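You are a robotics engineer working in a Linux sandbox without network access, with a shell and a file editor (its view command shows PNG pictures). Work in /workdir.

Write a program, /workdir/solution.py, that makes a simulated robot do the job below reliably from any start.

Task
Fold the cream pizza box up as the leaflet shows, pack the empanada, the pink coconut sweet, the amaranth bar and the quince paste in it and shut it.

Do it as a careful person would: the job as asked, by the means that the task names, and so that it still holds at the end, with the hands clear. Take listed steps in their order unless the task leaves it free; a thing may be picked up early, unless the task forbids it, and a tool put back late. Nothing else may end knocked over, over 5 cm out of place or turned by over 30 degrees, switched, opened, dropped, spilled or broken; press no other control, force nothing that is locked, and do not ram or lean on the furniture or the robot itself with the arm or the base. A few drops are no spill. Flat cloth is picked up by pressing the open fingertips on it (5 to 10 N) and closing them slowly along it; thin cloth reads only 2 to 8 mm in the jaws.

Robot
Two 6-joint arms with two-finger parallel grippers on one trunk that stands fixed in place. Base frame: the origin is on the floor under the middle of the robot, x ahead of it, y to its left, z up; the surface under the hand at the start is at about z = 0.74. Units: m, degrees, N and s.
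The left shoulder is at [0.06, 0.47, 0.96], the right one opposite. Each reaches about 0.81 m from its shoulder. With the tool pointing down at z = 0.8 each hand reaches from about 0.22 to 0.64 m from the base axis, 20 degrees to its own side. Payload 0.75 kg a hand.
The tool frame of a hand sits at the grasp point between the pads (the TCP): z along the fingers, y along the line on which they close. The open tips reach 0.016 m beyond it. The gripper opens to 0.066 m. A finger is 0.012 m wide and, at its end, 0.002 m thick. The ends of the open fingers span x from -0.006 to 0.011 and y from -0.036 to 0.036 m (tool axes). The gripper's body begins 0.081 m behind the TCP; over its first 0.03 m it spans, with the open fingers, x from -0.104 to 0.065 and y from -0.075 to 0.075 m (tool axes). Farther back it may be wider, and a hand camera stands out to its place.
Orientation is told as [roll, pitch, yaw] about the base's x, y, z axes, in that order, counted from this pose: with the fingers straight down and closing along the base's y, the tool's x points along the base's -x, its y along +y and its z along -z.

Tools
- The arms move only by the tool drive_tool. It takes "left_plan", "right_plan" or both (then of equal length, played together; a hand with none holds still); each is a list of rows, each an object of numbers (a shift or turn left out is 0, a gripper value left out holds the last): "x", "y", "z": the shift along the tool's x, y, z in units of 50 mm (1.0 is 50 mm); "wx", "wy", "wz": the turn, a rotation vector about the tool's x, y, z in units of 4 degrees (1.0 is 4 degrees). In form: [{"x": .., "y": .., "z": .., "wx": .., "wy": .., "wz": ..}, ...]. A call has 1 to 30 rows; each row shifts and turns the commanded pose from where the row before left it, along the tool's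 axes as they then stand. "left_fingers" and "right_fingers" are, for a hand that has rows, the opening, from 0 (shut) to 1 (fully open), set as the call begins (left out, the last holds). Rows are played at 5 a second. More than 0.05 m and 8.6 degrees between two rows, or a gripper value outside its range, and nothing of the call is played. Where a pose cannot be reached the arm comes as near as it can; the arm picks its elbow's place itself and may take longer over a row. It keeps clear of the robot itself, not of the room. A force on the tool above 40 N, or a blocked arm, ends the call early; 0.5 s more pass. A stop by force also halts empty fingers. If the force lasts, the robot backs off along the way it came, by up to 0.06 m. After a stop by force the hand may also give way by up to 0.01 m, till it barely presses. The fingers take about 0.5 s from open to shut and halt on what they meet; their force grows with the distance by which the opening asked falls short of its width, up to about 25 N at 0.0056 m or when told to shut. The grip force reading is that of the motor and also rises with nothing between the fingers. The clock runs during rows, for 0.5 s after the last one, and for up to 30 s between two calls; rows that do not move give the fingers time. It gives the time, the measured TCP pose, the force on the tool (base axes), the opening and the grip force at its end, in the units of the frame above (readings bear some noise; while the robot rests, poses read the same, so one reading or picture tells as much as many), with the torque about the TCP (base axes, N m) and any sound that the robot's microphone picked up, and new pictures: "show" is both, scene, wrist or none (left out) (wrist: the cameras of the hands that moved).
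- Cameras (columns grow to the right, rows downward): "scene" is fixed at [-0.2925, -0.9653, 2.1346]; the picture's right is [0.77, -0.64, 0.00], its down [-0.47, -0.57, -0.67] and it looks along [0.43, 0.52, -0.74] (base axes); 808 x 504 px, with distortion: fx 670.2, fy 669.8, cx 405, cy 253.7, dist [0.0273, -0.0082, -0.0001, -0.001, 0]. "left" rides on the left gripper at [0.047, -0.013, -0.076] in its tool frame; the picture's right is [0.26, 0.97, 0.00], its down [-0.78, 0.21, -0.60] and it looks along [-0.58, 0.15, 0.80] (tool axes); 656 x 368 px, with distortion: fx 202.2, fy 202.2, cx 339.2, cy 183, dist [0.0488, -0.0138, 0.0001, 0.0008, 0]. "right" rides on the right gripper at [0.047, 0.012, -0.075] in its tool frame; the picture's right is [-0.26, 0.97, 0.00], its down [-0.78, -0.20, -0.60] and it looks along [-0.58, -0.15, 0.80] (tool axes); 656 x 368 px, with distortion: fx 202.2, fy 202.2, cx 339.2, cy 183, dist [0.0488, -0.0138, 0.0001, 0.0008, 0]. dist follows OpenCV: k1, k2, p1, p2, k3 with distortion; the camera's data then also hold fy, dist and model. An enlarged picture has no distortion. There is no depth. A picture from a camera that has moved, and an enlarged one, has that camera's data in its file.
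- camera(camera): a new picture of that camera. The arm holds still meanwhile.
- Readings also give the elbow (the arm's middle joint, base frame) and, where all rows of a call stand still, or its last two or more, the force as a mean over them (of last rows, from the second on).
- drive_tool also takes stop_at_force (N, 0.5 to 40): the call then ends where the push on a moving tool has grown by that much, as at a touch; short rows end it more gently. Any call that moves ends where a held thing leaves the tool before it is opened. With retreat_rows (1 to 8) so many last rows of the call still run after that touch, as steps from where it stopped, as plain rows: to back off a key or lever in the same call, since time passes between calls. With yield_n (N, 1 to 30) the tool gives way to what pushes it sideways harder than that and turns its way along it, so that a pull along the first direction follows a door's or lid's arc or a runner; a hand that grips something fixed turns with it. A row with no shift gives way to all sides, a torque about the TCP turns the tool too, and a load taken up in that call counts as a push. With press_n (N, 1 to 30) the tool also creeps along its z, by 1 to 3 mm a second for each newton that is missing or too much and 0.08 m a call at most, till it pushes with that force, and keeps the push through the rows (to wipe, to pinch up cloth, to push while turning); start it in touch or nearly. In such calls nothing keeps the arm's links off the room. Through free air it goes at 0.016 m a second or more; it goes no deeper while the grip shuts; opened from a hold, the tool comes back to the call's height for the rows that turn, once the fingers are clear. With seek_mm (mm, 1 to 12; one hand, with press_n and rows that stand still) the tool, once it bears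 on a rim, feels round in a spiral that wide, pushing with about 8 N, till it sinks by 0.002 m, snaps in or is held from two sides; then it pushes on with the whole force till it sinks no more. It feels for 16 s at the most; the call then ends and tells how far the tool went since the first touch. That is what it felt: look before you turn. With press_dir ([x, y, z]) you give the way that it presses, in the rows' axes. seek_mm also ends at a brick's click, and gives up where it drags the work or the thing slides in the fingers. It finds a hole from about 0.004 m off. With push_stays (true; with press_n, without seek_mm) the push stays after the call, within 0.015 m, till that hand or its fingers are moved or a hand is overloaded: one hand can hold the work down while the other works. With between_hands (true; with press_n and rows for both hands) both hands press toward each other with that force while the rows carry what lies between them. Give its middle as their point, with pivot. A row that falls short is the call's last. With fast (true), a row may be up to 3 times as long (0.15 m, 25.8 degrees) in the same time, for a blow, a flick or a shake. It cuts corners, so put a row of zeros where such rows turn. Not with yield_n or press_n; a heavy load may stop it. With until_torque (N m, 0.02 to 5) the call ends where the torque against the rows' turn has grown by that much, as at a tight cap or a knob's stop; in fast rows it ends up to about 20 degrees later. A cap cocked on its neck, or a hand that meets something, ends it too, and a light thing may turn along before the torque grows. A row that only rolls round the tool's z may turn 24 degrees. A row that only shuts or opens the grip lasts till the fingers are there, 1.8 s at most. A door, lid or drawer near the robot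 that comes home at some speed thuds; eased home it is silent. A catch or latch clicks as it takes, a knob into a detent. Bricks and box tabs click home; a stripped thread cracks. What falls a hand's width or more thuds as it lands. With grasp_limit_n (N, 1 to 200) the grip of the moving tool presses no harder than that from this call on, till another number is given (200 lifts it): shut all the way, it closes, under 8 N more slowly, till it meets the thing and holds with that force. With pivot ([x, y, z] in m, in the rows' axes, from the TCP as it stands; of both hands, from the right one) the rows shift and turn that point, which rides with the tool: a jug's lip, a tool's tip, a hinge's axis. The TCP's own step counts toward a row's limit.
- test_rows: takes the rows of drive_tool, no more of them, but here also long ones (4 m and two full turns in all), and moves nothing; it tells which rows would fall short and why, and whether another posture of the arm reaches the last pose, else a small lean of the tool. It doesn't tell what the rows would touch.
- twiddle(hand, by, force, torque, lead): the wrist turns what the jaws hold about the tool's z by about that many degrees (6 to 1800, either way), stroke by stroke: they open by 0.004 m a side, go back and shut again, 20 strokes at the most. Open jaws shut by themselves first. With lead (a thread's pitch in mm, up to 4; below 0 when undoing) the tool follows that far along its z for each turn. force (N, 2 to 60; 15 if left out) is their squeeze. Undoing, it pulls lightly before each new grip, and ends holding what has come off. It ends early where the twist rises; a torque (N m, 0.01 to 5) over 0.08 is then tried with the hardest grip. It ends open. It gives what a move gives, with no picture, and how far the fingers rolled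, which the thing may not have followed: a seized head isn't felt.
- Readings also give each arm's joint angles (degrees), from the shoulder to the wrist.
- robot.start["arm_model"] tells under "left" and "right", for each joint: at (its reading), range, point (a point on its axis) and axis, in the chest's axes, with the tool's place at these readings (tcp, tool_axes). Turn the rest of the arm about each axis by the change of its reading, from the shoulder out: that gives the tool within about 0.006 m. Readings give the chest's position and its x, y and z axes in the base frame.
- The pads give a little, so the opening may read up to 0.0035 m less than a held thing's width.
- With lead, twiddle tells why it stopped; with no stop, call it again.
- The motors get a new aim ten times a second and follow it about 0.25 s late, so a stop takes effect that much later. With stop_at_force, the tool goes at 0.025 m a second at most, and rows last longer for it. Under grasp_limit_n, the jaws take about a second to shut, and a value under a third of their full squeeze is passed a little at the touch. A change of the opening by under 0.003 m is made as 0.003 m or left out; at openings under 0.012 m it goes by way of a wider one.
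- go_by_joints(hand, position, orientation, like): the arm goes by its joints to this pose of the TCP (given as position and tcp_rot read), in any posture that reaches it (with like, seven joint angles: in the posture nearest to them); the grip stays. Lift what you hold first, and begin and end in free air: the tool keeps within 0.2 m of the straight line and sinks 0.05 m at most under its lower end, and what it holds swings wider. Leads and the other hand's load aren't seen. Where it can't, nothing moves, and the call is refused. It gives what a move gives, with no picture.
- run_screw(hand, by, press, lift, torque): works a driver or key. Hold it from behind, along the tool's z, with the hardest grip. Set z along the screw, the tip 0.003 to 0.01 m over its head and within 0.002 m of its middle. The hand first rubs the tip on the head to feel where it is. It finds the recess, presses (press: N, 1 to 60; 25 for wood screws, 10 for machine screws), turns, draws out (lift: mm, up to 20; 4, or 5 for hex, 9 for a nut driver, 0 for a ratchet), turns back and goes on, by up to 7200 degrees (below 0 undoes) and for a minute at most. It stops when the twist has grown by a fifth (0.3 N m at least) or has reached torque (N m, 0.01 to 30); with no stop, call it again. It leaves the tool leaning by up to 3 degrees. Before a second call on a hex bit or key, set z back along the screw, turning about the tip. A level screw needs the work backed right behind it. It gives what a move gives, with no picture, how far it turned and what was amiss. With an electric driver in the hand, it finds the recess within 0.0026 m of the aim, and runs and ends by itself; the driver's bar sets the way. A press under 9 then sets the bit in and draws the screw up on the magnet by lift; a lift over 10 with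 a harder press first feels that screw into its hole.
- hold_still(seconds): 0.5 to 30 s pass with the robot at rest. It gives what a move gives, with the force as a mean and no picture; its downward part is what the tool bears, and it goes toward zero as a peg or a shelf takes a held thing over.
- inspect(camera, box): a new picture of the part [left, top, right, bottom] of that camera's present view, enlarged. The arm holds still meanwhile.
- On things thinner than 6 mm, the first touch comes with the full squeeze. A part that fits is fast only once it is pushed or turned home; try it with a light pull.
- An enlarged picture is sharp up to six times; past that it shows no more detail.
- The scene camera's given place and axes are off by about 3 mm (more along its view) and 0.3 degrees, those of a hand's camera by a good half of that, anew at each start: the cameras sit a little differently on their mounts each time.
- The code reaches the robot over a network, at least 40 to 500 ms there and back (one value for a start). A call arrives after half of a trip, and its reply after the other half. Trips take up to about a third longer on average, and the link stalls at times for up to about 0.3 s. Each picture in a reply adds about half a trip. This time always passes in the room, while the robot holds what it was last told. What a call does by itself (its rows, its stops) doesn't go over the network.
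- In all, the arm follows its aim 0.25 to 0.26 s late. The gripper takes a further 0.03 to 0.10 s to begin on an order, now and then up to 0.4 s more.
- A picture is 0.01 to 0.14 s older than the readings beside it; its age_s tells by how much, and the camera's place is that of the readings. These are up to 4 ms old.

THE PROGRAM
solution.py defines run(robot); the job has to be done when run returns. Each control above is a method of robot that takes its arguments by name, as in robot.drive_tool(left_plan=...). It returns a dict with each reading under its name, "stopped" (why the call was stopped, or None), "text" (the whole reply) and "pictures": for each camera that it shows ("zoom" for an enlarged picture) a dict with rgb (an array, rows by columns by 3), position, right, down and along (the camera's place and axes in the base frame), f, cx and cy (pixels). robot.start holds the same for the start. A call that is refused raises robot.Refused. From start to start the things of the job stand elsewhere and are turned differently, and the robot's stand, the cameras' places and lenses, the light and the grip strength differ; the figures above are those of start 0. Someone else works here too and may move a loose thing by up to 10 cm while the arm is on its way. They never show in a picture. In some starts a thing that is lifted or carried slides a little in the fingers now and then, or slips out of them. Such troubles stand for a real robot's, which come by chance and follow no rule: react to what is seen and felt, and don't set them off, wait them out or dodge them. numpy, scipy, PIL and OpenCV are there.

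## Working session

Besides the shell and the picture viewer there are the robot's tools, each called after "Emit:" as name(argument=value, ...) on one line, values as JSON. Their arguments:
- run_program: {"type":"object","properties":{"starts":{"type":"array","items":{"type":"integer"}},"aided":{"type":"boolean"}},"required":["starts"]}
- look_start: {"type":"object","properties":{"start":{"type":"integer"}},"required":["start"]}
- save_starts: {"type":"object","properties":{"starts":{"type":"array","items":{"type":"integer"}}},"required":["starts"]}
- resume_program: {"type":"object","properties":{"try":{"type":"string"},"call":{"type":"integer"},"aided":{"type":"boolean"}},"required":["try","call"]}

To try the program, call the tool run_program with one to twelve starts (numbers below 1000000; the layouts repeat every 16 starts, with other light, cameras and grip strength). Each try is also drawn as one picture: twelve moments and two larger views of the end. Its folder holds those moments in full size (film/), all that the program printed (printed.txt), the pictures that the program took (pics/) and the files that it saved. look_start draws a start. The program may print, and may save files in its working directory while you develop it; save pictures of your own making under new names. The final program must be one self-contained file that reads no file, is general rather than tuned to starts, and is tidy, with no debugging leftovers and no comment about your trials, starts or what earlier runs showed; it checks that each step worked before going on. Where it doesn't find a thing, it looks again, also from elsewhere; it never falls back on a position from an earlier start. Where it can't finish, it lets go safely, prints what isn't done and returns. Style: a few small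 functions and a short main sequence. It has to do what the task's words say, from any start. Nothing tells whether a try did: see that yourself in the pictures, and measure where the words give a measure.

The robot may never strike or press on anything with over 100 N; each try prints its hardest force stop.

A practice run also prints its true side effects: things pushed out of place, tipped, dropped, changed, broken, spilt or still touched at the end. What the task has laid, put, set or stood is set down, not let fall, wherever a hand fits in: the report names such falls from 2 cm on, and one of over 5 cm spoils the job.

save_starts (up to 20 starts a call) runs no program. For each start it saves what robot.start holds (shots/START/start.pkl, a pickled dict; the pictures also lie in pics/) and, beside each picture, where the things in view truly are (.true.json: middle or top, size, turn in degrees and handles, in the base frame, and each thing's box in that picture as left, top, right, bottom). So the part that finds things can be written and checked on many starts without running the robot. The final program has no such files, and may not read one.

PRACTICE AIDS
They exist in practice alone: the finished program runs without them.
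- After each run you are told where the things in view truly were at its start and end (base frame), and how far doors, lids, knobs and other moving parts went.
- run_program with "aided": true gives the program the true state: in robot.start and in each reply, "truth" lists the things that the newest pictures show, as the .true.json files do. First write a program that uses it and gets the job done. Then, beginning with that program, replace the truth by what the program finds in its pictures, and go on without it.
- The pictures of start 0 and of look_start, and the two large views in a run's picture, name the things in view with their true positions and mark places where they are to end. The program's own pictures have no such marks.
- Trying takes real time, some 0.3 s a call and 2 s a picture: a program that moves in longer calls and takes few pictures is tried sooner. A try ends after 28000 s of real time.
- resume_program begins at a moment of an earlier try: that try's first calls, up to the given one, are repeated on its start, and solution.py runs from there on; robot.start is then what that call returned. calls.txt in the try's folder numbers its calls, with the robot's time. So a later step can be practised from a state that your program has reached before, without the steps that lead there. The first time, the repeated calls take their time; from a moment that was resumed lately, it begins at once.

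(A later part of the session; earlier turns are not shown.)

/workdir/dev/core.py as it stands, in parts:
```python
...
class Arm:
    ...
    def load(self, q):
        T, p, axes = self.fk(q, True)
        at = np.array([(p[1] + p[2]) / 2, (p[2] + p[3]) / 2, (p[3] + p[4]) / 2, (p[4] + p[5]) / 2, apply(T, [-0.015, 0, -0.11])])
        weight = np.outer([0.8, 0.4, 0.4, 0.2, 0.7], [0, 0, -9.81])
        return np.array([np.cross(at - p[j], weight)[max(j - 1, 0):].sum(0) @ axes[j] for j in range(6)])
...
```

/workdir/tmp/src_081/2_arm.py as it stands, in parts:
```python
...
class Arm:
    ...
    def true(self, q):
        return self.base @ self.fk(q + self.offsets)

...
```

View /workdir/tmp/sheet240.png

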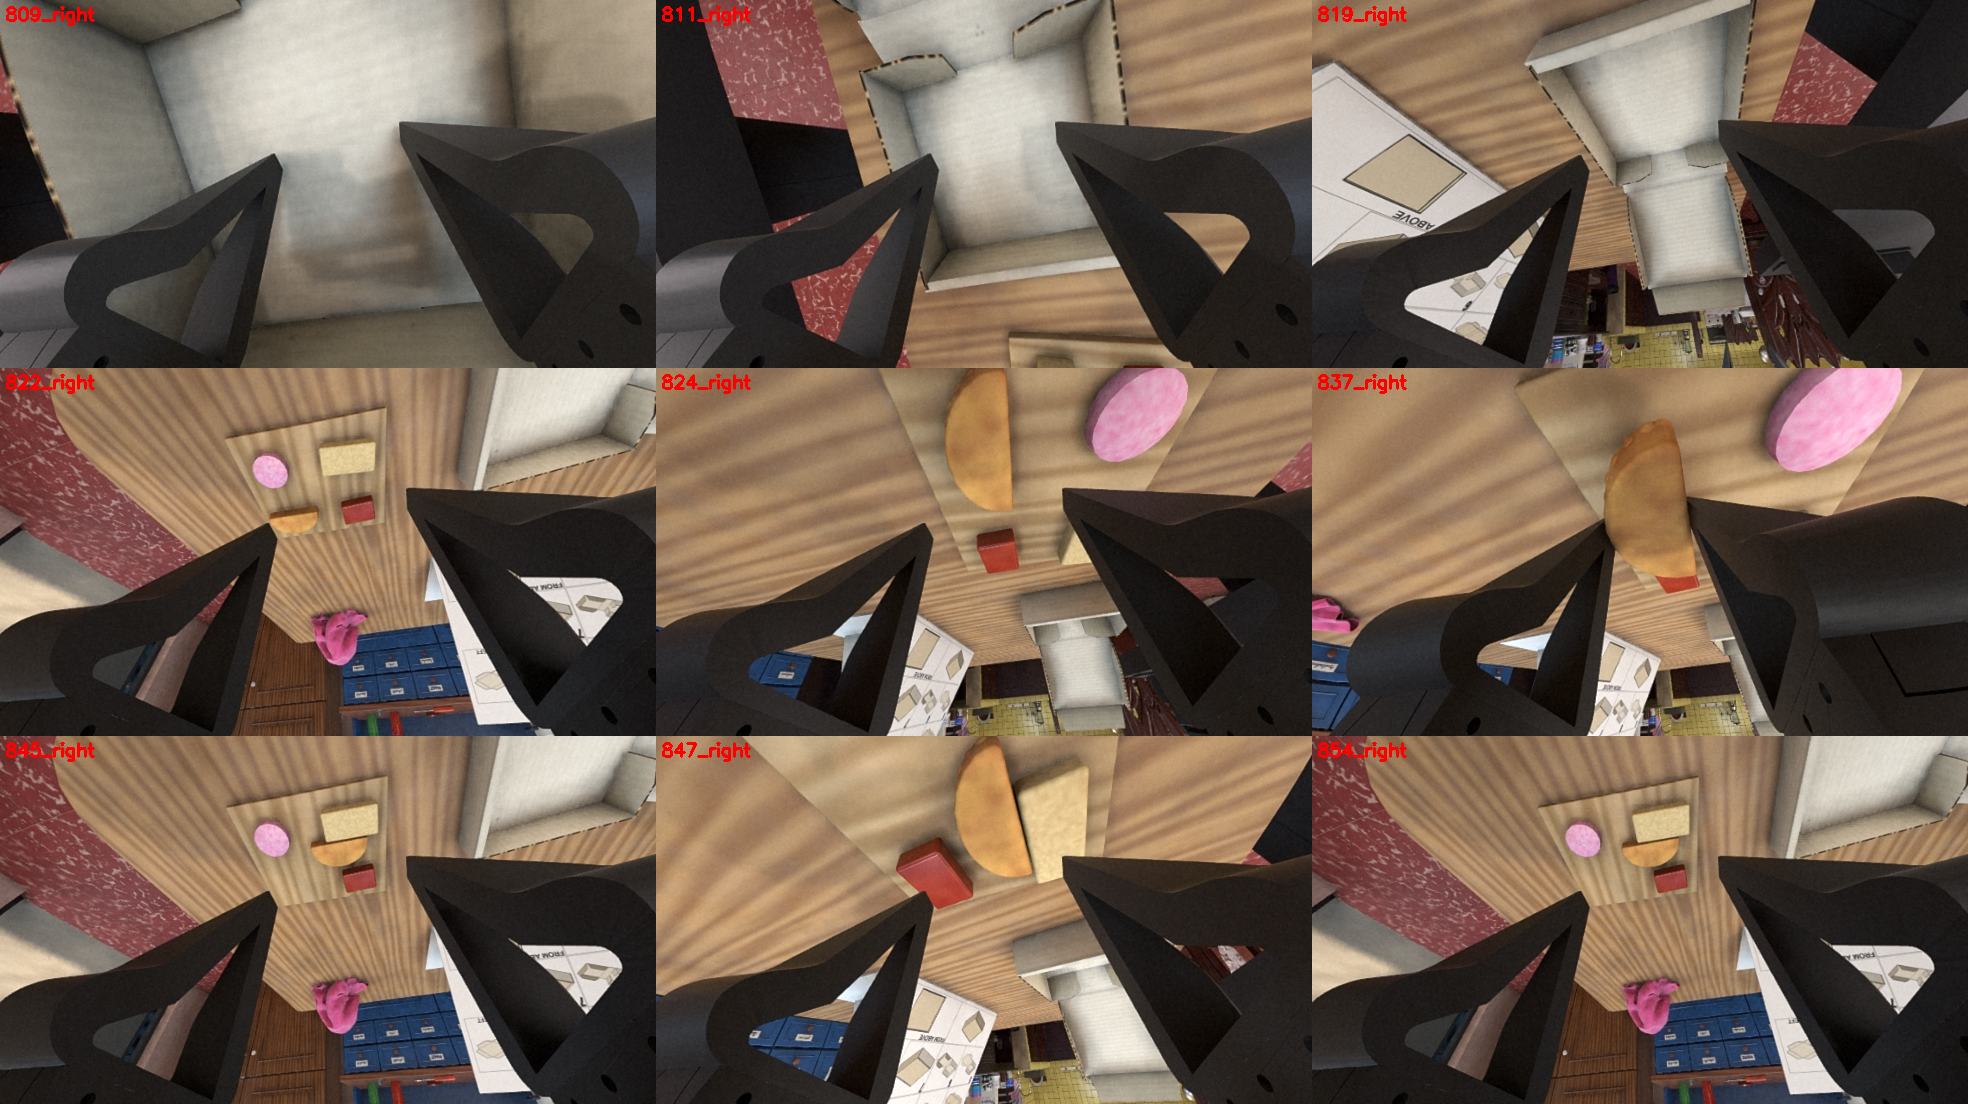

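View /workdir/tmp/final_088.png

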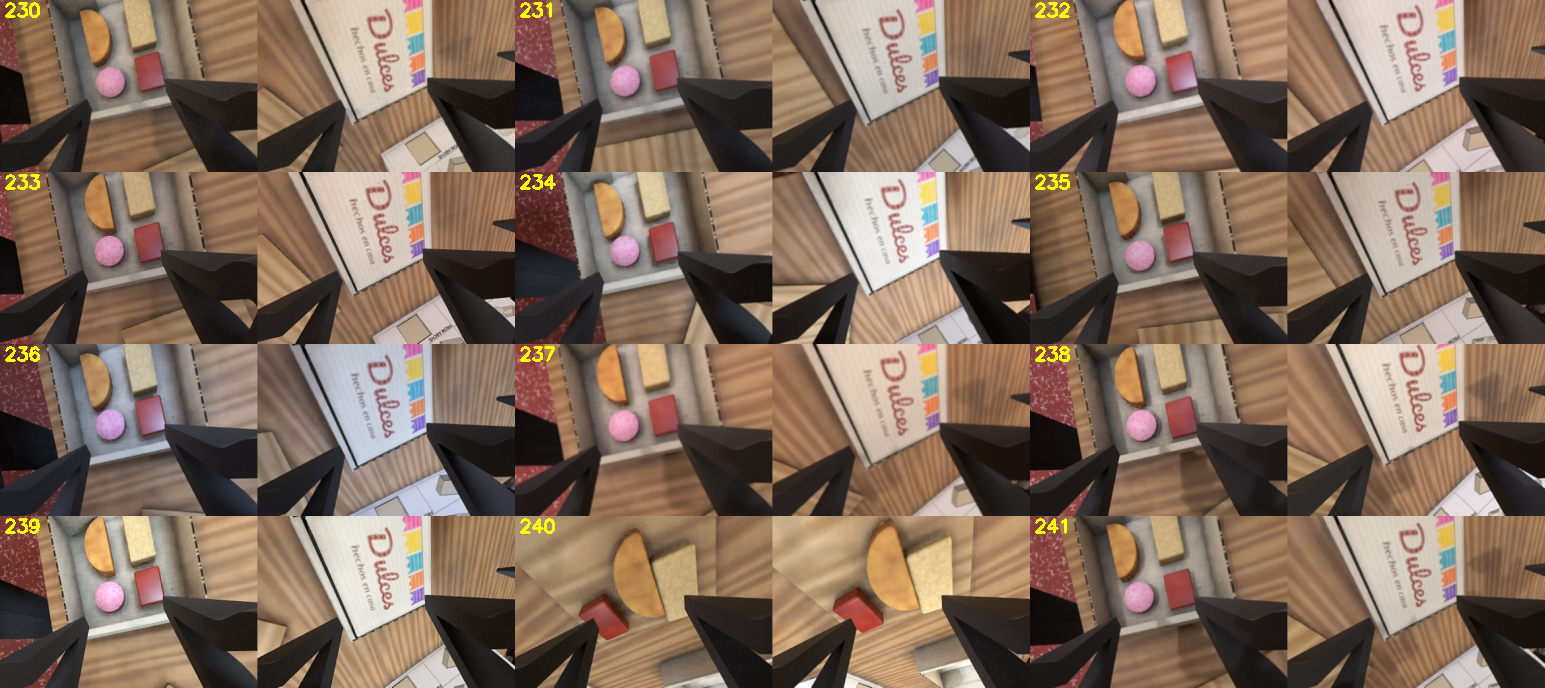

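```bash
cd /workdir && cat src/1_base.py src/2_arm.py src/3_view.py
```

```text
"""Fold the pizza box as its leaflet shows, pack the four sweets in it and shut it.

Lengths are in mm and angles in degrees. A place on the box is (u, v, z): u across it, v from the
front wall toward the lid, z up from the table. The hand cameras first calibrate the arms on the flat
blank and then follow the box and its creases with a model of its panels.
"""
import re
from collections import namedtuple
from contextlib import suppress
from copy import deepcopy
from itertools import product

import cv2
import numpy as np
from scipy.optimize import least_squares
from scipy.spatial.transform import Rotation

X, Y, Z = np.eye(3)
DOWN = np.diag([-1.0, 1.0, -1.0])
TIP = np.array([3.0, 0.0, 16.0])
TABLE = 740.0


class Mishap(Exception):
    """A step did not work out."""


def require(condition, otherwise):
    if not condition:
        raise Mishap(otherwise)


# ---------------------------------------------------------------- poses

def pose(p=(0, 0, 0), R=np.eye(3)):
    T = np.eye(4)
    T[:3, :3], T[:3, 3] = R, p
    return T


def turn(axis, angle=1.0):
    return cv2.Rodrigues(np.radians(np.asarray(axis, float) * angle))[0]


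def about(point, axis, angle):
    R = turn(axis, angle)
    return pose(point - R @ point, R)


def rotation(R):
    return np.degrees(Rotation.from_matrix(R).as_rotvec())


def twist(x):
    return pose(x[:3], turn(x[3:6]))


def untwist(T):
    return np.r_[T[:3, 3], rotation(T[:3, :3])]


def inv(T):
    return pose(-T[:3, :3].T @ T[:3, 3], T[:3, :3].T)


def apply(T, points):
    return np.asarray(points) @ T[:3, :3].T + T[:3, 3]


def blend(A, B, share):
    return A @ twist(share * untwist(inv(A) @ B))


def gap(A, B):
    """Distance and angle between two poses."""
    return np.linalg.norm(untwist(inv(A) @ B).reshape(2, 3), axis=1)


def up(T, height):
    return pose([0, 0, height]) @ T


def on_table(x, y, yaw=0.0):
    return pose([x, y, TABLE], turn(Z, yaw))


def heading(T):
    return np.degrees(np.arctan2(T[1, 0], T[0, 0]))


def cs(angle):
    return np.array([np.cos(np.radians(angle)), np.sin(np.radians(angle))])


def bearing(d):
    return np.degrees(np.arctan2(d[1], d[0]))


def unit(v):
    return v / np.maximum(np.linalg.norm(v, axis=-1, keepdims=True), 1e-9)


# ---------------------------------------------------------------- arms

class Arm:
    """One arm, with its calibration. Poses are where the tool truly is, not where it is read."""

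    FRICTION = np.array([0.14, 0.47, 0.47, 0.14, 0.24, 0.15])
    FRICTION_PER_NM = np.array([0, 0.085, 0, 0, 0, 0])
    SAG = np.array([0, -0.1, -0.1, 0, 0, 0])
    SAG_PER_NM = np.array([0, -0.17, -0.05, -0.3, -0.1, 0])
    GIVE_PER_NM = np.array([0.6, 0.23, 0.25, 1.5, 1.0, 1.5])

    def __init__(self, robot, hand):
        self.robot, self.hand, self.other = robot, hand, None
        self.side = 1 if hand == 'left' else -1
        model, chest = robot.start['arm_model'][hand], np.array(robot.start['chest position'])
        self.used = [i for i, (low, high) in enumerate(model['range']) if high > low]
        self.q0, self.axes = np.array(model['at'])[self.used], unit(np.array(model['axis'])[self.used])
        self.low, self.high = np.array(model['range'])[self.used].T
        self.pivots = 1000 * (np.array(model['point'])[self.used] + chest)
        self.tool = pose(1000 * (model['tcp'] + chest), Rotation.from_matrix(np.array(model['tool_axes']).T).as_matrix())
        self.offsets, self.base, self.mount, self.calibrated = np.zeros(6), np.eye(4), np.eye(4), False
        self.gains = np.ones(3)
        self.read(robot.start)
        self.aim, self.sent, self.way, self.heard = self.q, None, np.zeros(6), ''

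    def chain(self, q):
        """The tool's pose, and each joint's place and axis."""
        T, pivots, axes = np.eye(4), [], []
        for pivot, axis, angle in zip(self.pivots, self.axes, q - self.q0):
            pivots.append(apply(T, pivot))
            axes.append(T[:3, :3] @ axis)
            T = T @ about(pivot, axis, angle)
        return T @ self.tool, np.array(pivots), np.array(axes)

    def fk(self, q):
        return self.chain(q)[0]

    def jacobian(self, q):
        T, pivots, axes = self.chain(q)
        return T, np.vstack([np.cross(axes, T[:3, 3] - pivots).T / 1000, axes.T])

    def ik(self, goal, q):
        for _ in range(40):
            T, J = self.jacobian(q)
            error = np.r_[(goal[:3, 3] - T[:3, 3]) / 1000, np.radians(rotation(goal[:3, :3] @ T[:3, :3].T))]
            if np.abs(error).max() < 1e-6:
                break
            step = np.degrees(np.linalg.solve(J.T @ J + 1e-6 * np.eye(6), J.T @ error))
            q = np.clip(q + step * min(1, 17 / np.abs(step).max()), self.low, self.high)
        return q

    def true(self, q):
        return self.base @ self.fk(q + self.offsets)

    def joints(self, T, near=None):
        """Joint readings for a pose, by default in the usual elbow-up posture."""
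        if near is None:
            toward = bearing(T[:2, 3] - self.pivots[1, :2])
            spin = (self.side * (heading(-T) - toward) + 180) % 360 - 180
            near = np.array([-self.side * toward, 30, 70, 0, 80, spin])
        q = self.ik(inv(self.base) @ T, near + self.offsets) - self.offsets
        require(gap(self.true(q), T)[0] < 1, f'the {self.hand} hand cannot reach there')
        return q

    @property
    def T(self):
        return self.true(self.q)

    @property
    def goal(self):
        return self.true(self.aim)

    def tip(self, finger):
        """Where the tip of the finger on the tool's +y (1) or -y (-1) side is."""
        return apply(self.T, TIP + [0, finger * self.width / 2, 0])

    def read(self, reply):
        get = lambda name: np.array(reply[f'{self.hand}_{name}'])
        T = pose(1000 * get('position'), Rotation.from_euler('xyz', get('tcp_rot'), degrees=True).as_matrix() @ DOWN)
        self.q = self.ik(T, get('joint angles')[self.used])
        self.width, self.grip = 1000 * float(get('grip_width')), float(get('grasp_force'))

    def call(self, control, **arguments):
        """Use one of the robot's controls; tell why it was stopped, if it was. A stop resets both hands' commands."""
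        try:
            reply = getattr(self.robot, control)(**arguments)
        except self.robot.Refused as refusal:
            self.sent = None
            raise Mishap(f'a move of the {self.hand} hand was refused') from refusal
        self.read(reply)
        self.other.read(reply)
        self.heard += ' '.join(re.findall('heard.*', reply['text']))
        stopped = reply['stopped'] or ''.join(re.findall('out of reach', reply['text']))
        if stopped:
            self.sent = self.other.sent = None
        return stopped

    def send(self, T):
        """Set the commanded pose outright."""
        like = np.zeros(7)
        like[self.used] = self.ik(T, self.q)
        angles = Rotation.from_matrix(T[:3, :3] @ DOWN).as_euler('xyz', degrees=True)
        self.sent = None
        for _ in range(4):
            if not self.call('go_by_joints', hand=self.hand, position=(T[:3, 3] / 1000).tolist(),
                             orientation=angles.tolist(), like=like.tolist()):
                self.sent = T
                return
        raise Mishap(f'the {self.hand} hand is blocked')

    def torques(self, q):
        """What the arm's own weight asks of each joint, in N m."""
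        T, pivots, axes = self.chain(q)
        centres = np.vstack([(pivots[1:5] + pivots[2:]) / 2, apply(T, [-15, 0, -110])])
        weights = np.outer([0.8, 0.4, 0.4, 0.2, 0.7], -9.81 * Z)
        return np.array([np.cross(centres - pivots[j], weights)[max(j - 1, 0):].sum(0) @ axes[j] for j in range(6)]) / 1000

    def lead(self, q, push):
        """The command that brings the soft joints to q, pushing with a force there."""
        self.way = np.clip(self.way + (q - self.aim) / 0.06, -1, 1)
        self.aim, torques = q, self.torques(q)
        ahead = self.way * (self.FRICTION + self.FRICTION_PER_NM * np.abs(torques))
        if push is not None:
            J = self.jacobian(q)[1]
            upward = np.linalg.lstsq(J.T, ahead / self.GIVE_PER_NM, rcond=None)[0][2]
            ahead = ahead + self.GIVE_PER_NM * (J[:3].T @ (push - 0.6 * upward * Z))
        return self.fk(q + ahead + self.SAG + self.SAG_PER_NM * torques)

    def move(self, path, step=25, rate=6, grip=None, limit=None, push=None, rest=0):
        """Pass through the poses in rows of at most step mm and rate degrees, then rest for some rows."""
        if self.sent is None:
            self.aim, self.way = self.q, np.zeros(6)
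            self.send(self.lead(self.q, None))
        last, aim, joints = self.goal, self.aim, []
        for goal in path if isinstance(path, list) else [path]:
            count = max(1, int(np.ceil((gap(last, goal) / [step, rate]).max() - 1e-6)))
            for i in range(count):
                aim = self.joints(blend(last, goal, (i + 1) / count), aim)
                joints.append(aim)
            last = goal
        commands = [self.sent]
        for q in joints:
            start, T = commands[-1], self.lead(q, push)
            count = int(np.ceil(max(1, *gap(start, T) / [48, 8.3])))
            commands += [blend(start, T, (i + 1) / count) for i in range(count)]
        options = {} if grip is None else {f'{self.hand}_fingers': float(np.clip(grip / 66, 0, 1))}
        if limit is not None:
            options['grasp_limit_n'] = limit
        self.play(commands[1:] + commands[-1:] * rest, options)

    def play(self, commands, options):
        while commands:
            batch = commands[:30]
            steps = [untwist(inv(A) @ B) / [50, 50, 50, 4, 4, 4] for A, B in zip([self.sent] + batch, batch)]
            rows = [dict(zip(('x', 'y', 'z', 'wx', 'wy', 'wz'), step.tolist())) for step in steps]
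            others = self.other.sent
            stopped = self.call('drive_tool', **{f'{self.hand}_plan': rows}, **options)
            require(not stopped or 'left the tool' in stopped, f'the {self.hand} hand was stopped')
            self.sent = batch[-1]
            if stopped:
                row = re.search(r'row (\d+)', stopped)
                batch = batch[:max(int(row[1]), 1)] if row else batch
                if others is not None:
                    self.other.send(others)
                self.send(batch[-1])
            commands = commands[len(batch):]

    def travel(self, T, height=120, **options):
        """Rise till the tool is that high over the table, cross over and come down to T."""
        if gap(self.T, self.goal)[0] > 12:
            self.sent, self.aim = None, self.q
        start, end = (up(P, max(TABLE + height - P[2, 3], 0)) for P in (self.goal, T))
        first = self.joints(start, self.aim)
        last = self.joints(end)
        if start[2, 3] > self.goal[2, 3] + 1 and options:
            self.move(start)
        count = int(np.ceil(max(np.abs(last - first).max() / 10, 1)))
        self.move([self.true(q) for q in np.linspace(first, last, count + 1)] + [T], step=30, rate=7, **options)

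    def wait(self, seconds):
        require(not self.call('hold_still', seconds=seconds), 'a hand is pressing too hard')

    def view(self):
        picture = self.robot.camera(camera=self.hand)['pictures'][self.hand]
        return View(picture, self.gains, self.T @ inv(self.fk(self.q)), self.mount)


# ---------------------------------------------------------------- pictures

WOOD = np.array([1.0, 0.77, 0.585])


def white_balance(views):
    """Gains that give the wooden table its standard colour, from pictures of it with the blank on it."""
    ground, colours = np.stack(np.meshgrid(np.arange(290, 590, 4.0), np.arange(-140, 400, 4.0), [TABLE]), -1)[:, :, 0], []
    for view in views:
        pixels = view.project(ground)
        colour, ahead = view.sample(view.raw, pixels), apply(inv(view.T), ground)[..., 2] > 25
        colours.append(colour[ahead & (view.sample(view.clear, pixels) > 0.99) & (colour.max(-1) < 245) & (colour[..., 0] > 50)])
    colours = np.vstack(colours)
    require(len(colours) > 1000, 'the table is not seen')
    colours /= colours[:, :1]
    blue, split = colours[:, 2], np.median(colours[:, 2])
    for _ in range(8):
        split = (np.median(blue[blue < split]) + np.median(blue[blue >= split])) / 2
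    return WOOD / np.median(colours[blue < split], axis=0)


class View:
    """A picture, with its camera's corrected pose and a measure of how much each pixel looks like card."""

    def __init__(self, picture, gains, correction=np.eye(4), mount=np.eye(4)):
        axes = Rotation.from_matrix(np.array([picture[k] for k in ('right', 'down', 'along')]).T).as_matrix()
        self.read = pose(1000 * np.array(picture['position']), axes)
        self.T = correction @ self.read @ mount
        self.focal = np.array([picture['f'], picture.get('fy', picture['f'])])
        self.centre = np.array([picture['cx'], picture['cy']])
        self.distortion = picture.get('dist', np.zeros(5))
        self.raw = cv2.GaussianBlur(picture['rgb'].astype(np.float32), (0, 0), 0.6)
        self.balance(gains)

    def balance(self, gains):
        self.rgb = (self.raw * gains).astype(np.float32)
        red, blue = self.rgb[..., 0], self.rgb[..., 2]
        self.card = blue - 0.5 * red
        self.light = cv2.GaussianBlur(red, (0, 0), 4) + 20
        robot = (red < np.where(blue > 0.72 * red, 0.42, 0.3) * np.percentile(red, 95)).astype(np.uint8)
        robot = cv2.morphologyEx(robot, cv2.MORPH_OPEN, np.ones((5, 5)))
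        self.clear = 1 - cv2.dilate(robot, np.ones((7, 7))).astype(np.float32)

    def project(self, points):
        local = apply(inv(self.T), points)
        x, y = np.moveaxis(local[..., :2] / np.maximum(local[..., 2:], 1), -1, 0)
        k1, k2, p1, p2 = self.distortion[:4]
        r = np.minimum(x * x + y * y, 4.5)
        scale = 1 + k1 * r + k2 * r * r
        x, y = x * scale + 2 * p1 * x * y + p2 * (r + 2 * x * x), y * scale + 2 * p2 * x * y + p1 * (r + 2 * y * y)
        return np.stack([x, y], -1) * self.focal + self.centre

    @staticmethod
    def sample(image, pixels):
        flat = np.clip(pixels, -9, 9999).reshape(-1, pixels.shape[-2], 2).astype(np.float32)
        values = cv2.remap(image, flat, None, cv2.INTER_LINEAR) if len(flat) else np.zeros(0)
        return values.reshape(pixels.shape[:-1] + image.shape[2:])
```

```bash
cd /workdir && cat src/dev.py at.sh b.sh src/x_seat.py; cat ed.py; ls runs | tail -40 | tr '\n' ' '; du -sh /workdir; python3 -c "
import json,glob
for s in (100,101,102):
    f=glob.glob(f'shots/{s}/pics/*scene.true.json') or glob.glob(f'shots/{s}/*scene*.true.json')
    d=json.load(open(f[0]))
    print(json.dumps(d)[:1500]); break
"
```

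```text
# ================================================================ development hooks
import os, pickle, sys, time
np.set_printoptions(precision=1, suppress=True, linewidth=250)
LOG = open('log.txt', 'a')
def log(*a): print(*a, file=LOG, flush=True)
SH = dict(zip(NAMES, '- FW WT IW BW LID LF SL FL BL WL SR FR BR WR'.split()))
D = dict(truth={}, fresh=set(), G=None, n=0, time=0, T=None, said=np.zeros(len(NAMES)))
RESCUE, RESCUE_FOOD, STOP, MISHAPS = False, False, None, 4
def tname(n): return 'cream pizza box ' + {'flap': 'lid flap', 'left wing': 'left lid wing', 'right wing': 'right lid wing'}.get(n, n)
def where(skip=('look', 'perceive', 'confirm', 'approach', 'inspect', 'bend', '<lambda>', 'run', 'call', 'play', 'move', 'travel', 'send', 'dump', 'note', 'wait')):
    f, out = sys._getframe(1), []
    while f:
        c = f.f_code.co_name
        if f.f_code.co_filename == where.__code__.co_filename and c not in skip and not c.startswith('dev_'):
            k = f.f_locals.get('name', f.f_locals.get('wall', '')) if len(out) == 0 else ''
            out.append(c + (':' + SH.get(k, k)[:4] if isinstance(k, str) and k else ''))
        f = f.f_back
    return out[0] if out else ''
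class Spy:
    def __init__(s, robot): s.robot, s.start, s.Refused = robot, robot.start, robot.Refused; s.note(robot.start)
    def note(s, r):
        D['time'] = r.get('time', D['time']); D['reply'] = r
        T = {t['name']: t for t in r.get('truth', [])}
        D['truth'].update(T); D['fresh'] |= set(T)
        if 'cream pizza box' in T:
            b = T['cream pizza box']; yaw = np.radians(b['yaw'])
            A, B = [(0, 0)], [b['centre'][:2]]
            for n, p in {'left side': (-81.5, 0), 'right side': (81.5, 0), 'front wall': (0, -86.5), 'back wall': (0, 86.7)}.items():
                if tname(n) in T: A.append(p); B.append(T[tname(n)]['pivot'][:2])
            A, B = np.array(A), 1000 * np.array(B); a, c = A - A.mean(0), B - B.mean(0)
            if len(A) > 2: yaw = np.clip(np.arctan2((a[:, 0] * c[:, 1] - a[:, 1] * c[:, 0]).sum(), (a * c).sum()), yaw - .0087, yaw + .0087)
            R = turn(Z, np.degrees(yaw)); D['T'] = pose(np.r_[B.mean(0) - R[:2, :2] @ A.mean(0), TABLE], R)
        if r.get('stopped'): log('  STOP', where(), r['stopped'][:70])
        for l in r.get('text', '').split('\n'):
            if 'heard' in l or 'short' in l: log('  TEXT', D['time'], l[:160])
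    def __getattr__(s, n):
        def dev_call(**k):
            try: r = getattr(s.robot, n)(**k)
            except s.Refused as e: log('  REFUSED', where(), str(e)[:200]); raise
            s.note(r); return r
        return dev_call
def true_angles(): return np.array([D['truth'].get(tname(n), {}).get('now', 0.) for n in NAMES])
def said(every=False):
    A = true_angles(); s = ' '.join('%s%d' % (SH[n], round(a)) for n, a, o in zip(NAMES, A, D['said']) if abs(a - o) > 2.5 or every and abs(a) > 2)
    D['said'] = np.where(np.abs(A - D['said']) > 2.5, A, D['said']); return s
TRACE = open('trace.txt', 'a')
call0 = Arm.call
def dev_traced(arm, control, **k):
    out = call0(arm, control, **k); r = D['reply']; f = sys._getframe(1)
    while f.f_code.co_name in ('call', 'play', 'move', 'travel', 'send', 'wait', 'dev_traced'): f = f.f_back
    s = '%6.1f %s:%d %s%s' % (r['time'], where(), f.f_lineno, arm.hand[0], {'drive_tool': len(k.get(arm.hand + '_plan', [])), 'go_by_joints': 'J'}.get(control, 'W'))
    if D['T'] is not None and D['G'] is not None:
        B = inv(D['G'] @ D['T']); I = lambda v: ','.join('%.0f' % x for x in v); P = lambda v: '%.0f,%.0f,%.1f' % tuple(v)
        A = true_angles(); old = D.get('traced', 0 * A); D['traced'] = np.where(np.abs(A - old) > 1, A, old); b = np.r_[D['T'][:2, 3], heading(D['T'])]
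        s += ' +[%s] -[%s] w%.1f g%.0f F[%s]' % (P(apply(B, arm.tip(1))), P(apply(B, arm.tip(-1))), arm.width, r[arm.hand + '_grasp_force'], I(r[arm.hand + '_ft_force']))
        s += ' |F|%.0f/%.0f ' % tuple(np.linalg.norm(r[a.hand + '_ft_force']) for a in (arm, arm.other))
        s += ' '.join('%s%d' % (SH[n], round(a)) for n, a, o in zip(NAMES, A, old) if abs(a - o) > 1)
        if np.abs((b - D.get('box', 0 * b)) / [1.5, 1.5, 1]).max() > 1: s += ' box' + I(b); D['box'] = b
    print(s, out[:40], file=TRACE, flush=True); return out
Arm.call = dev_traced
view0 = Arm.view
def dev_view(arm):
    p = arm.robot.camera(camera=arm.hand)['pictures'][arm.hand]; C = arm.T @ inv(arm.fk(arm.q))
    v = View(p, arm.gains, C, arm.mount); D.setdefault('views', []).append(((p, arm.gains, C, arm.mount), arm.hand, arm.q, arm.width)); return v
Arm.view = dev_view
def dump(kind, **k):
    os.makedirs('data', exist_ok=True); D['n'] += 1
    pickle.dump(dict(k, views=D['views'], true=D['T'], G=D['G'], A=true_angles(), fresh=np.array([tname(n) in D['fresh'] for n in NAMES]), truth=D['truth'], tag=where()), open('data/%03d_%s.pkl' % (D['n'], kind), 'wb'))
perceive0 = perceive
def dev_look(arm, real):
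    D['views'], D['fresh'] = [], set(); prior = real.copy()
    found, box = perceive0(arm, real); ok = found > 0.35
    dump('look', prior=prior.__dict__, args=((), {}))
    if D['T'] is None: log(D['n'], where(), '%.2f' % found); return found, box
    T, A = D['G'] @ D['T'], true_angles(); fresh = np.array([tname(n) in D['fresh'] for n in NAMES])
    e, da = untwist(inv(T) @ box.T)[[0, 1, 5]], (box.angles - A) * fresh
    bad = not ok or np.abs(e / [3, 3, 1.7]).max() > 1 or np.abs(da).max() > 6
    moved = untwist(inv(prior.T) @ T)[[0, 1, 5]]; s = said()
    if bad or s or np.abs(moved / [5, 5, 2.5]).max() > 1:
        log(D['n'], where(), s, *(['moved %s' % moved.round().astype(int)] if np.abs(moved / [5, 5, 2.5]).max() > 1 else []),
            *(['| OFF' if ok else '| LOST %.2f' % found, e.round().astype(int), *['%s%+d' % (SH[n], d) for n, d in zip(NAMES, da) if abs(d) > 6]] if bad else []))
    return found, box
perceive = dev_look
locate0 = locate
def true_food(food):
    t = D['truth'].get(food.name)
    return None if t is None else D['G'] @ pose([1000 * t['centre'][0], 1000 * t['centre'][1], 1000 * t['foot_top_z'][0]], turn(Z, t['yaw']))
def dev_locate(view, food, near, reach):
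    D['views'] = D['views'][-1:]; score, _ = spot(view, food, near, reach); T = locate0(view, food, near, reach); R = true_food(food)
    dump('food', food=food.name, near=near, reach=reach)
    if R is None: log(D['n'], where(), food.name[:4], '%.2f' % score, None if T is None else T[:3, 3].round()); return T
    e = None if T is None else untwist(inv(R) @ T)[[0, 1, 2, 5]]
    if e is not None: e[3] = (e[3] + 90) % 180 - 90 if food.symmetry > 1 else 0
    if (e is None) != (where() == 'packed' and np.abs(apply(inv(D['G'] @ D['T']), R[:3, 3])).max() > 80) or e is not None and np.abs(e / [4, 4, 4, 6]).max() > 1 or where() == 'packed' and score > .2: log(D['n'], where(), food.name[:4], '%.2f' % score, None if e is None else e.round().astype(int), apply(inv(D['G'] @ D['T']), R[:3, 3]).round().astype(int), round(heading(R)))
    return R if RESCUE_FOOD and food.name in D['fresh'] and (e is None or np.abs(e / [5, 8, 4, 8]).max() > 1) else T
locate = dev_locate
take0, put0 = take, put
def dev_take(arm, *a): T = take0(arm, *a); log('  BLOCKED' if T is None else '  width %.1f z %.1f' % (arm.width, apply(T, TIP)[2] - TABLE)); return T
take = dev_take
calibrate0 = calibrate
def dev_calibrate(arm, box, play, *a):
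    D['views'] = []; before = box.T
    try: calibrate0(arm, box, play, *a)
    finally:
        dump('cal', before=before, play=play, start={k: v for k, v in arm.robot.start.items() if k != 'truth'})
        if D['T'] is not None and play > 5: D['G'] = box.T @ inv(D['T'])
        log('cal', arm.hand, arm.offsets, untwist(arm.mount), *([untwist(inv(D['T']) @ box.T)[[0, 1, 5]]] if D['T'] is not None else []))
calibrate = dev_calibrate
def zoom(robot, box, half=130):
    c = D['scene']; v = apply(box.T, [0, 0, 20]) / 1000 - c['position']; z = v @ c['along']
    u, w, h = c['cx'] + c['f'] * (v @ c['right']) / z, c['cy'] + c['f'] * (v @ c['down']) / z, c['f'] * half / 1000 / z
    robot.inspect(camera='scene', box=[int(max(0, u - h * 1.6)), int(max(0, w - h)), int(min(808, u + h * 1.6)), int(min(504, w + h))])
def mark(name, left, right, box):
    left.robot.camera(camera='scene'); r = left.robot.hold_still(seconds=0.5)
    log('MARK', name, r['time'], *([D['T'][:2, 3].round(), round(heading(D['T'])), said(True)] if D['T'] is not None else []), time.strftime('%M:%S'))
    state = dict(name=name, arms=[{k: v for k, v in a.__dict__.items() if k not in ('robot', 'other')} for a in (left, right)], box=box.__dict__, D={k: v for k, v in D.items() if k not in ('views', 'reply')})
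    pickle.dump(state, open('/workdir/tmp/marks/%.1f_%.4f.pkl' % (r['time'], r['left_position'][0]), 'wb'))
def resumed(robot):
    s = robot.start
    off = lambda f: abs(float(f.split('_')[0]) - s['time']) + 1000 * abs(float(f.split('_')[1][:-4]) - s['left_position'][0])
    f = min(os.listdir('/workdir/tmp/marks'), key=off); assert off(f) < 1.5, f
    m = pickle.load(open('/workdir/tmp/marks/' + f, 'rb')); D.update(m['D'])
    left, right, box = Arm.__new__(Arm), Arm.__new__(Arm), Box(np.eye(4)); box.__dict__.update(m['box'])
    for a, b, d in zip((left, right), (right, left), m['arms']): a.__dict__.update(dict(calibrated=True), **d, robot=robot, other=b)
    return left, right, box, m['name']
def run(robot):
    robot = Spy(robot); names = [s.__name__ for s, _ in STEPS]; first = 0
    if robot.start['time'] > 0:
        left, right, box, name = resumed(robot); first = names.index(name) + 1
    else:
        left, right = Arm(robot, 'left'), Arm(robot, 'right'); left.other, right.other = right, left
        box = Box(on_table(430, 100)); D['scene'] = {k: v for k, v in robot.start['pictures']['scene'].items() if k != 'rgb'}
    def dev_step(step):
        def dev_wrapped(*a):
            try: step(*a)
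            except Mishap as e:
                import traceback
                zoom(robot, box); robot.camera(camera='scene')
                log('MISHAP', e, '<'.join('%s:%d' % (f.name, f.lineno) for f in traceback.extract_tb(e.__traceback__)[:0:-1] if f.name not in ('require', '<lambda>') and f.name[:4] != 'dev_'), said(True))
                D['mishaps'] = D.get('mishaps', 0) + 1
                if D['mishaps'] > MISHAPS: raise StopIteration
                raise
        dev_wrapped.__name__ = step.__name__
        if step.__name__ == 'calibrate_left': globals()['calibrate_left'] = dev_wrapped
        return dev_wrapped
    for step, _ in STEPS[first:]:
        try:
            if not attempt(dev_step(step), left, right, box): return log('FAILED', step.__name__)
        except StopIteration: return log('FAILED', step.__name__)
        mark(step.__name__, left, right, box)
        if step.__name__ == STOP: break
    else: withdraw(left, right); robot.camera(camera='scene'); log('END', said(True))
    zoom(robot, box)
mark0 = mark
def mark(name, left, right, box):
    mark0(name, left, right, box)
    if name == 'pack' and D['T'] is not None: log('FOODS', *['%s %s y%d t%d;' % (f.name[:4], apply(inv(D['G'] @ D['T']), true_food(f)[:3, 3]).round().astype(int), D['truth'][f.name]['yaw'], D['truth'][f.name]['tilt']) for f in FOODS])
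#!/bin/bash
cd /workdir; for D in $(ls -td runs/*/); do t=$(grep "^MARK $1 " $D/log.txt 2>/dev/null | tail -1 | cut -d' ' -f3); if [ -n "$t" ]; then echo $(basename $D) $(awk -v t=$t '$4=="hold_still" && ($2-t)^2<0.02 {print $1}' $D/calls.txt); break; fi; done
#!/bin/bash
# ./b.sh [dev [extra.py]] -> solution.py
cd /workdir/src; F="$(ls [1-8]_*.py)"; [ -n "$1" ] && F="$F dev.py $2"; cat $F > ../solution.py; python3 -m py_compile ../solution.py; date +%T

def fold_back_ears(left, right, box):
    WT = lambda: (right.robot.camera(camera='right'), log('  WT', true_angles()[[2, 3]], D['time']))
    park(left)
    at = lambda z, u=0: post(box.T, u, -83, z, -90, 3, 90)
    approach(right, box, lambda: at(62), 120, grip=0, limit=200)
    right.move(at(53), step=3)
    for force in (15, 22, 27, 31, 34, 37):
        right.move(at(51), push=-force * Z, rest=3); WT()
    right.move(at(70)); WT()
STEPS[5] = (fold_back_ears, ''); STOP, MISHAPS = 'fold_back_ears', 0
def sub(p,*pairs):
    p=p if p.endswith('.py') else p+'.py'
    s=open('/workdir/src/'+p).read()
    for a,b in zip(pairs[::2],pairs[1::2]):
        assert s.count(a)==1,(p,a,s.count(a)); s=s.replace(a,b)
    open('/workdir/src/'+p,'w').write(s)
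def between(p,a,b,new):
    p=p if p.endswith('.py') else p+'.py'
    s=open('/workdir/src/'+p).read(); i=s.index(a); j=s.index(b,i) if b else len(s)
    open('/workdir/src/'+p,'w').write(s[:i]+new+s[j:])
081_start210 081_start211 082_start202 082_start204 082_start208 082_start209 082_start211 082_start212 082_start213 082_start214 082_start215 082_start220 082_start221 082_start222 083_start209 084_start209 085_start209 086_start209 087_start145 087_start149 087_start204 087_start208 087_start211 087_start222 087_start57 087_start63 087_start91 087_start96 088_start230 088_start231 088_start232 088_start233 088_start234 088_start235 088_start236 088_start237 088_start238 088_start239 088_start240 088_start241 5.2G	/workdir
{"time_s": 0.0, "things": [{"name": "cream pizza box", "centre": [0.463, 0.035, 0.741], "size": [0.163, 0.173, 0.003], "yaw": 4.0, "tilt": 0, "foot_top_z": [0.74, 0.743], "box": [325, 186, 470, 275]}, {"name": "empanada", "centre": [0.485, -0.31, 0.759], "size": [0.079, 0.037, 0.02], "yaw": -37.0, "tilt": 0, "foot_top_z": [0.749, 0.769], "box": [497, 348, 567, 385]}, {"name": "cream pizza box inside", "top": [0.463, 0.037, 0.743], "size": [0.136, 0.136], "yaw": 4.0}, {"name": "pink coconut sweet", "centre": [0.439, -0.384, 0.759], "size": [0.046, 0.046, 0.021], "yaw": -127.0, "tilt": 0, "foot_top_z": [0.749, 0.77], "box": [514, 403, 556, 444]}, {"name": "amaranth bar", "centre": [0.357, -0.323, 0.758], "size": [0.07, 0.036, 0.019], "yaw": -41.0, "tilt": 0, "foot_top_z": [0.749, 0.768], "box": [410, 385, 477, 431]}, {"name": "quince paste", "centre": [0.401, -0.251, 0.758], "size": [0.05, 0.036, 0.019], "yaw": -33.0, "tilt": 0, "foot_top_z": [0.749, 0.768], "box": [426, 336, 469, 370]}, {"name": "cream pizza box left side", "centre": [0.357, 0.027, 0.741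], "moves": "turns", "axis": [-0.07, 1.0, 0.0], "pivot": [0.381, 0.029, 0.741], "now": 0.0, "shut_open": [90.0, 0.0], "box": [299, 214, 374, 284]}, {"name": "sweets board", "centre": [0.42, -0.317, 0.744], "size": [0.17, 0.2, 0.009], "yaw": -127.0, "tilt": 0, "foot_top_z": [0.74, 0.749], "box": [390, 330, 575, 472]}, {"name": "cream pizza box left front ear", "centre": [0.365, -0.085, 0.741], "handles": [[0.377, -0.107, 0.741]]
```

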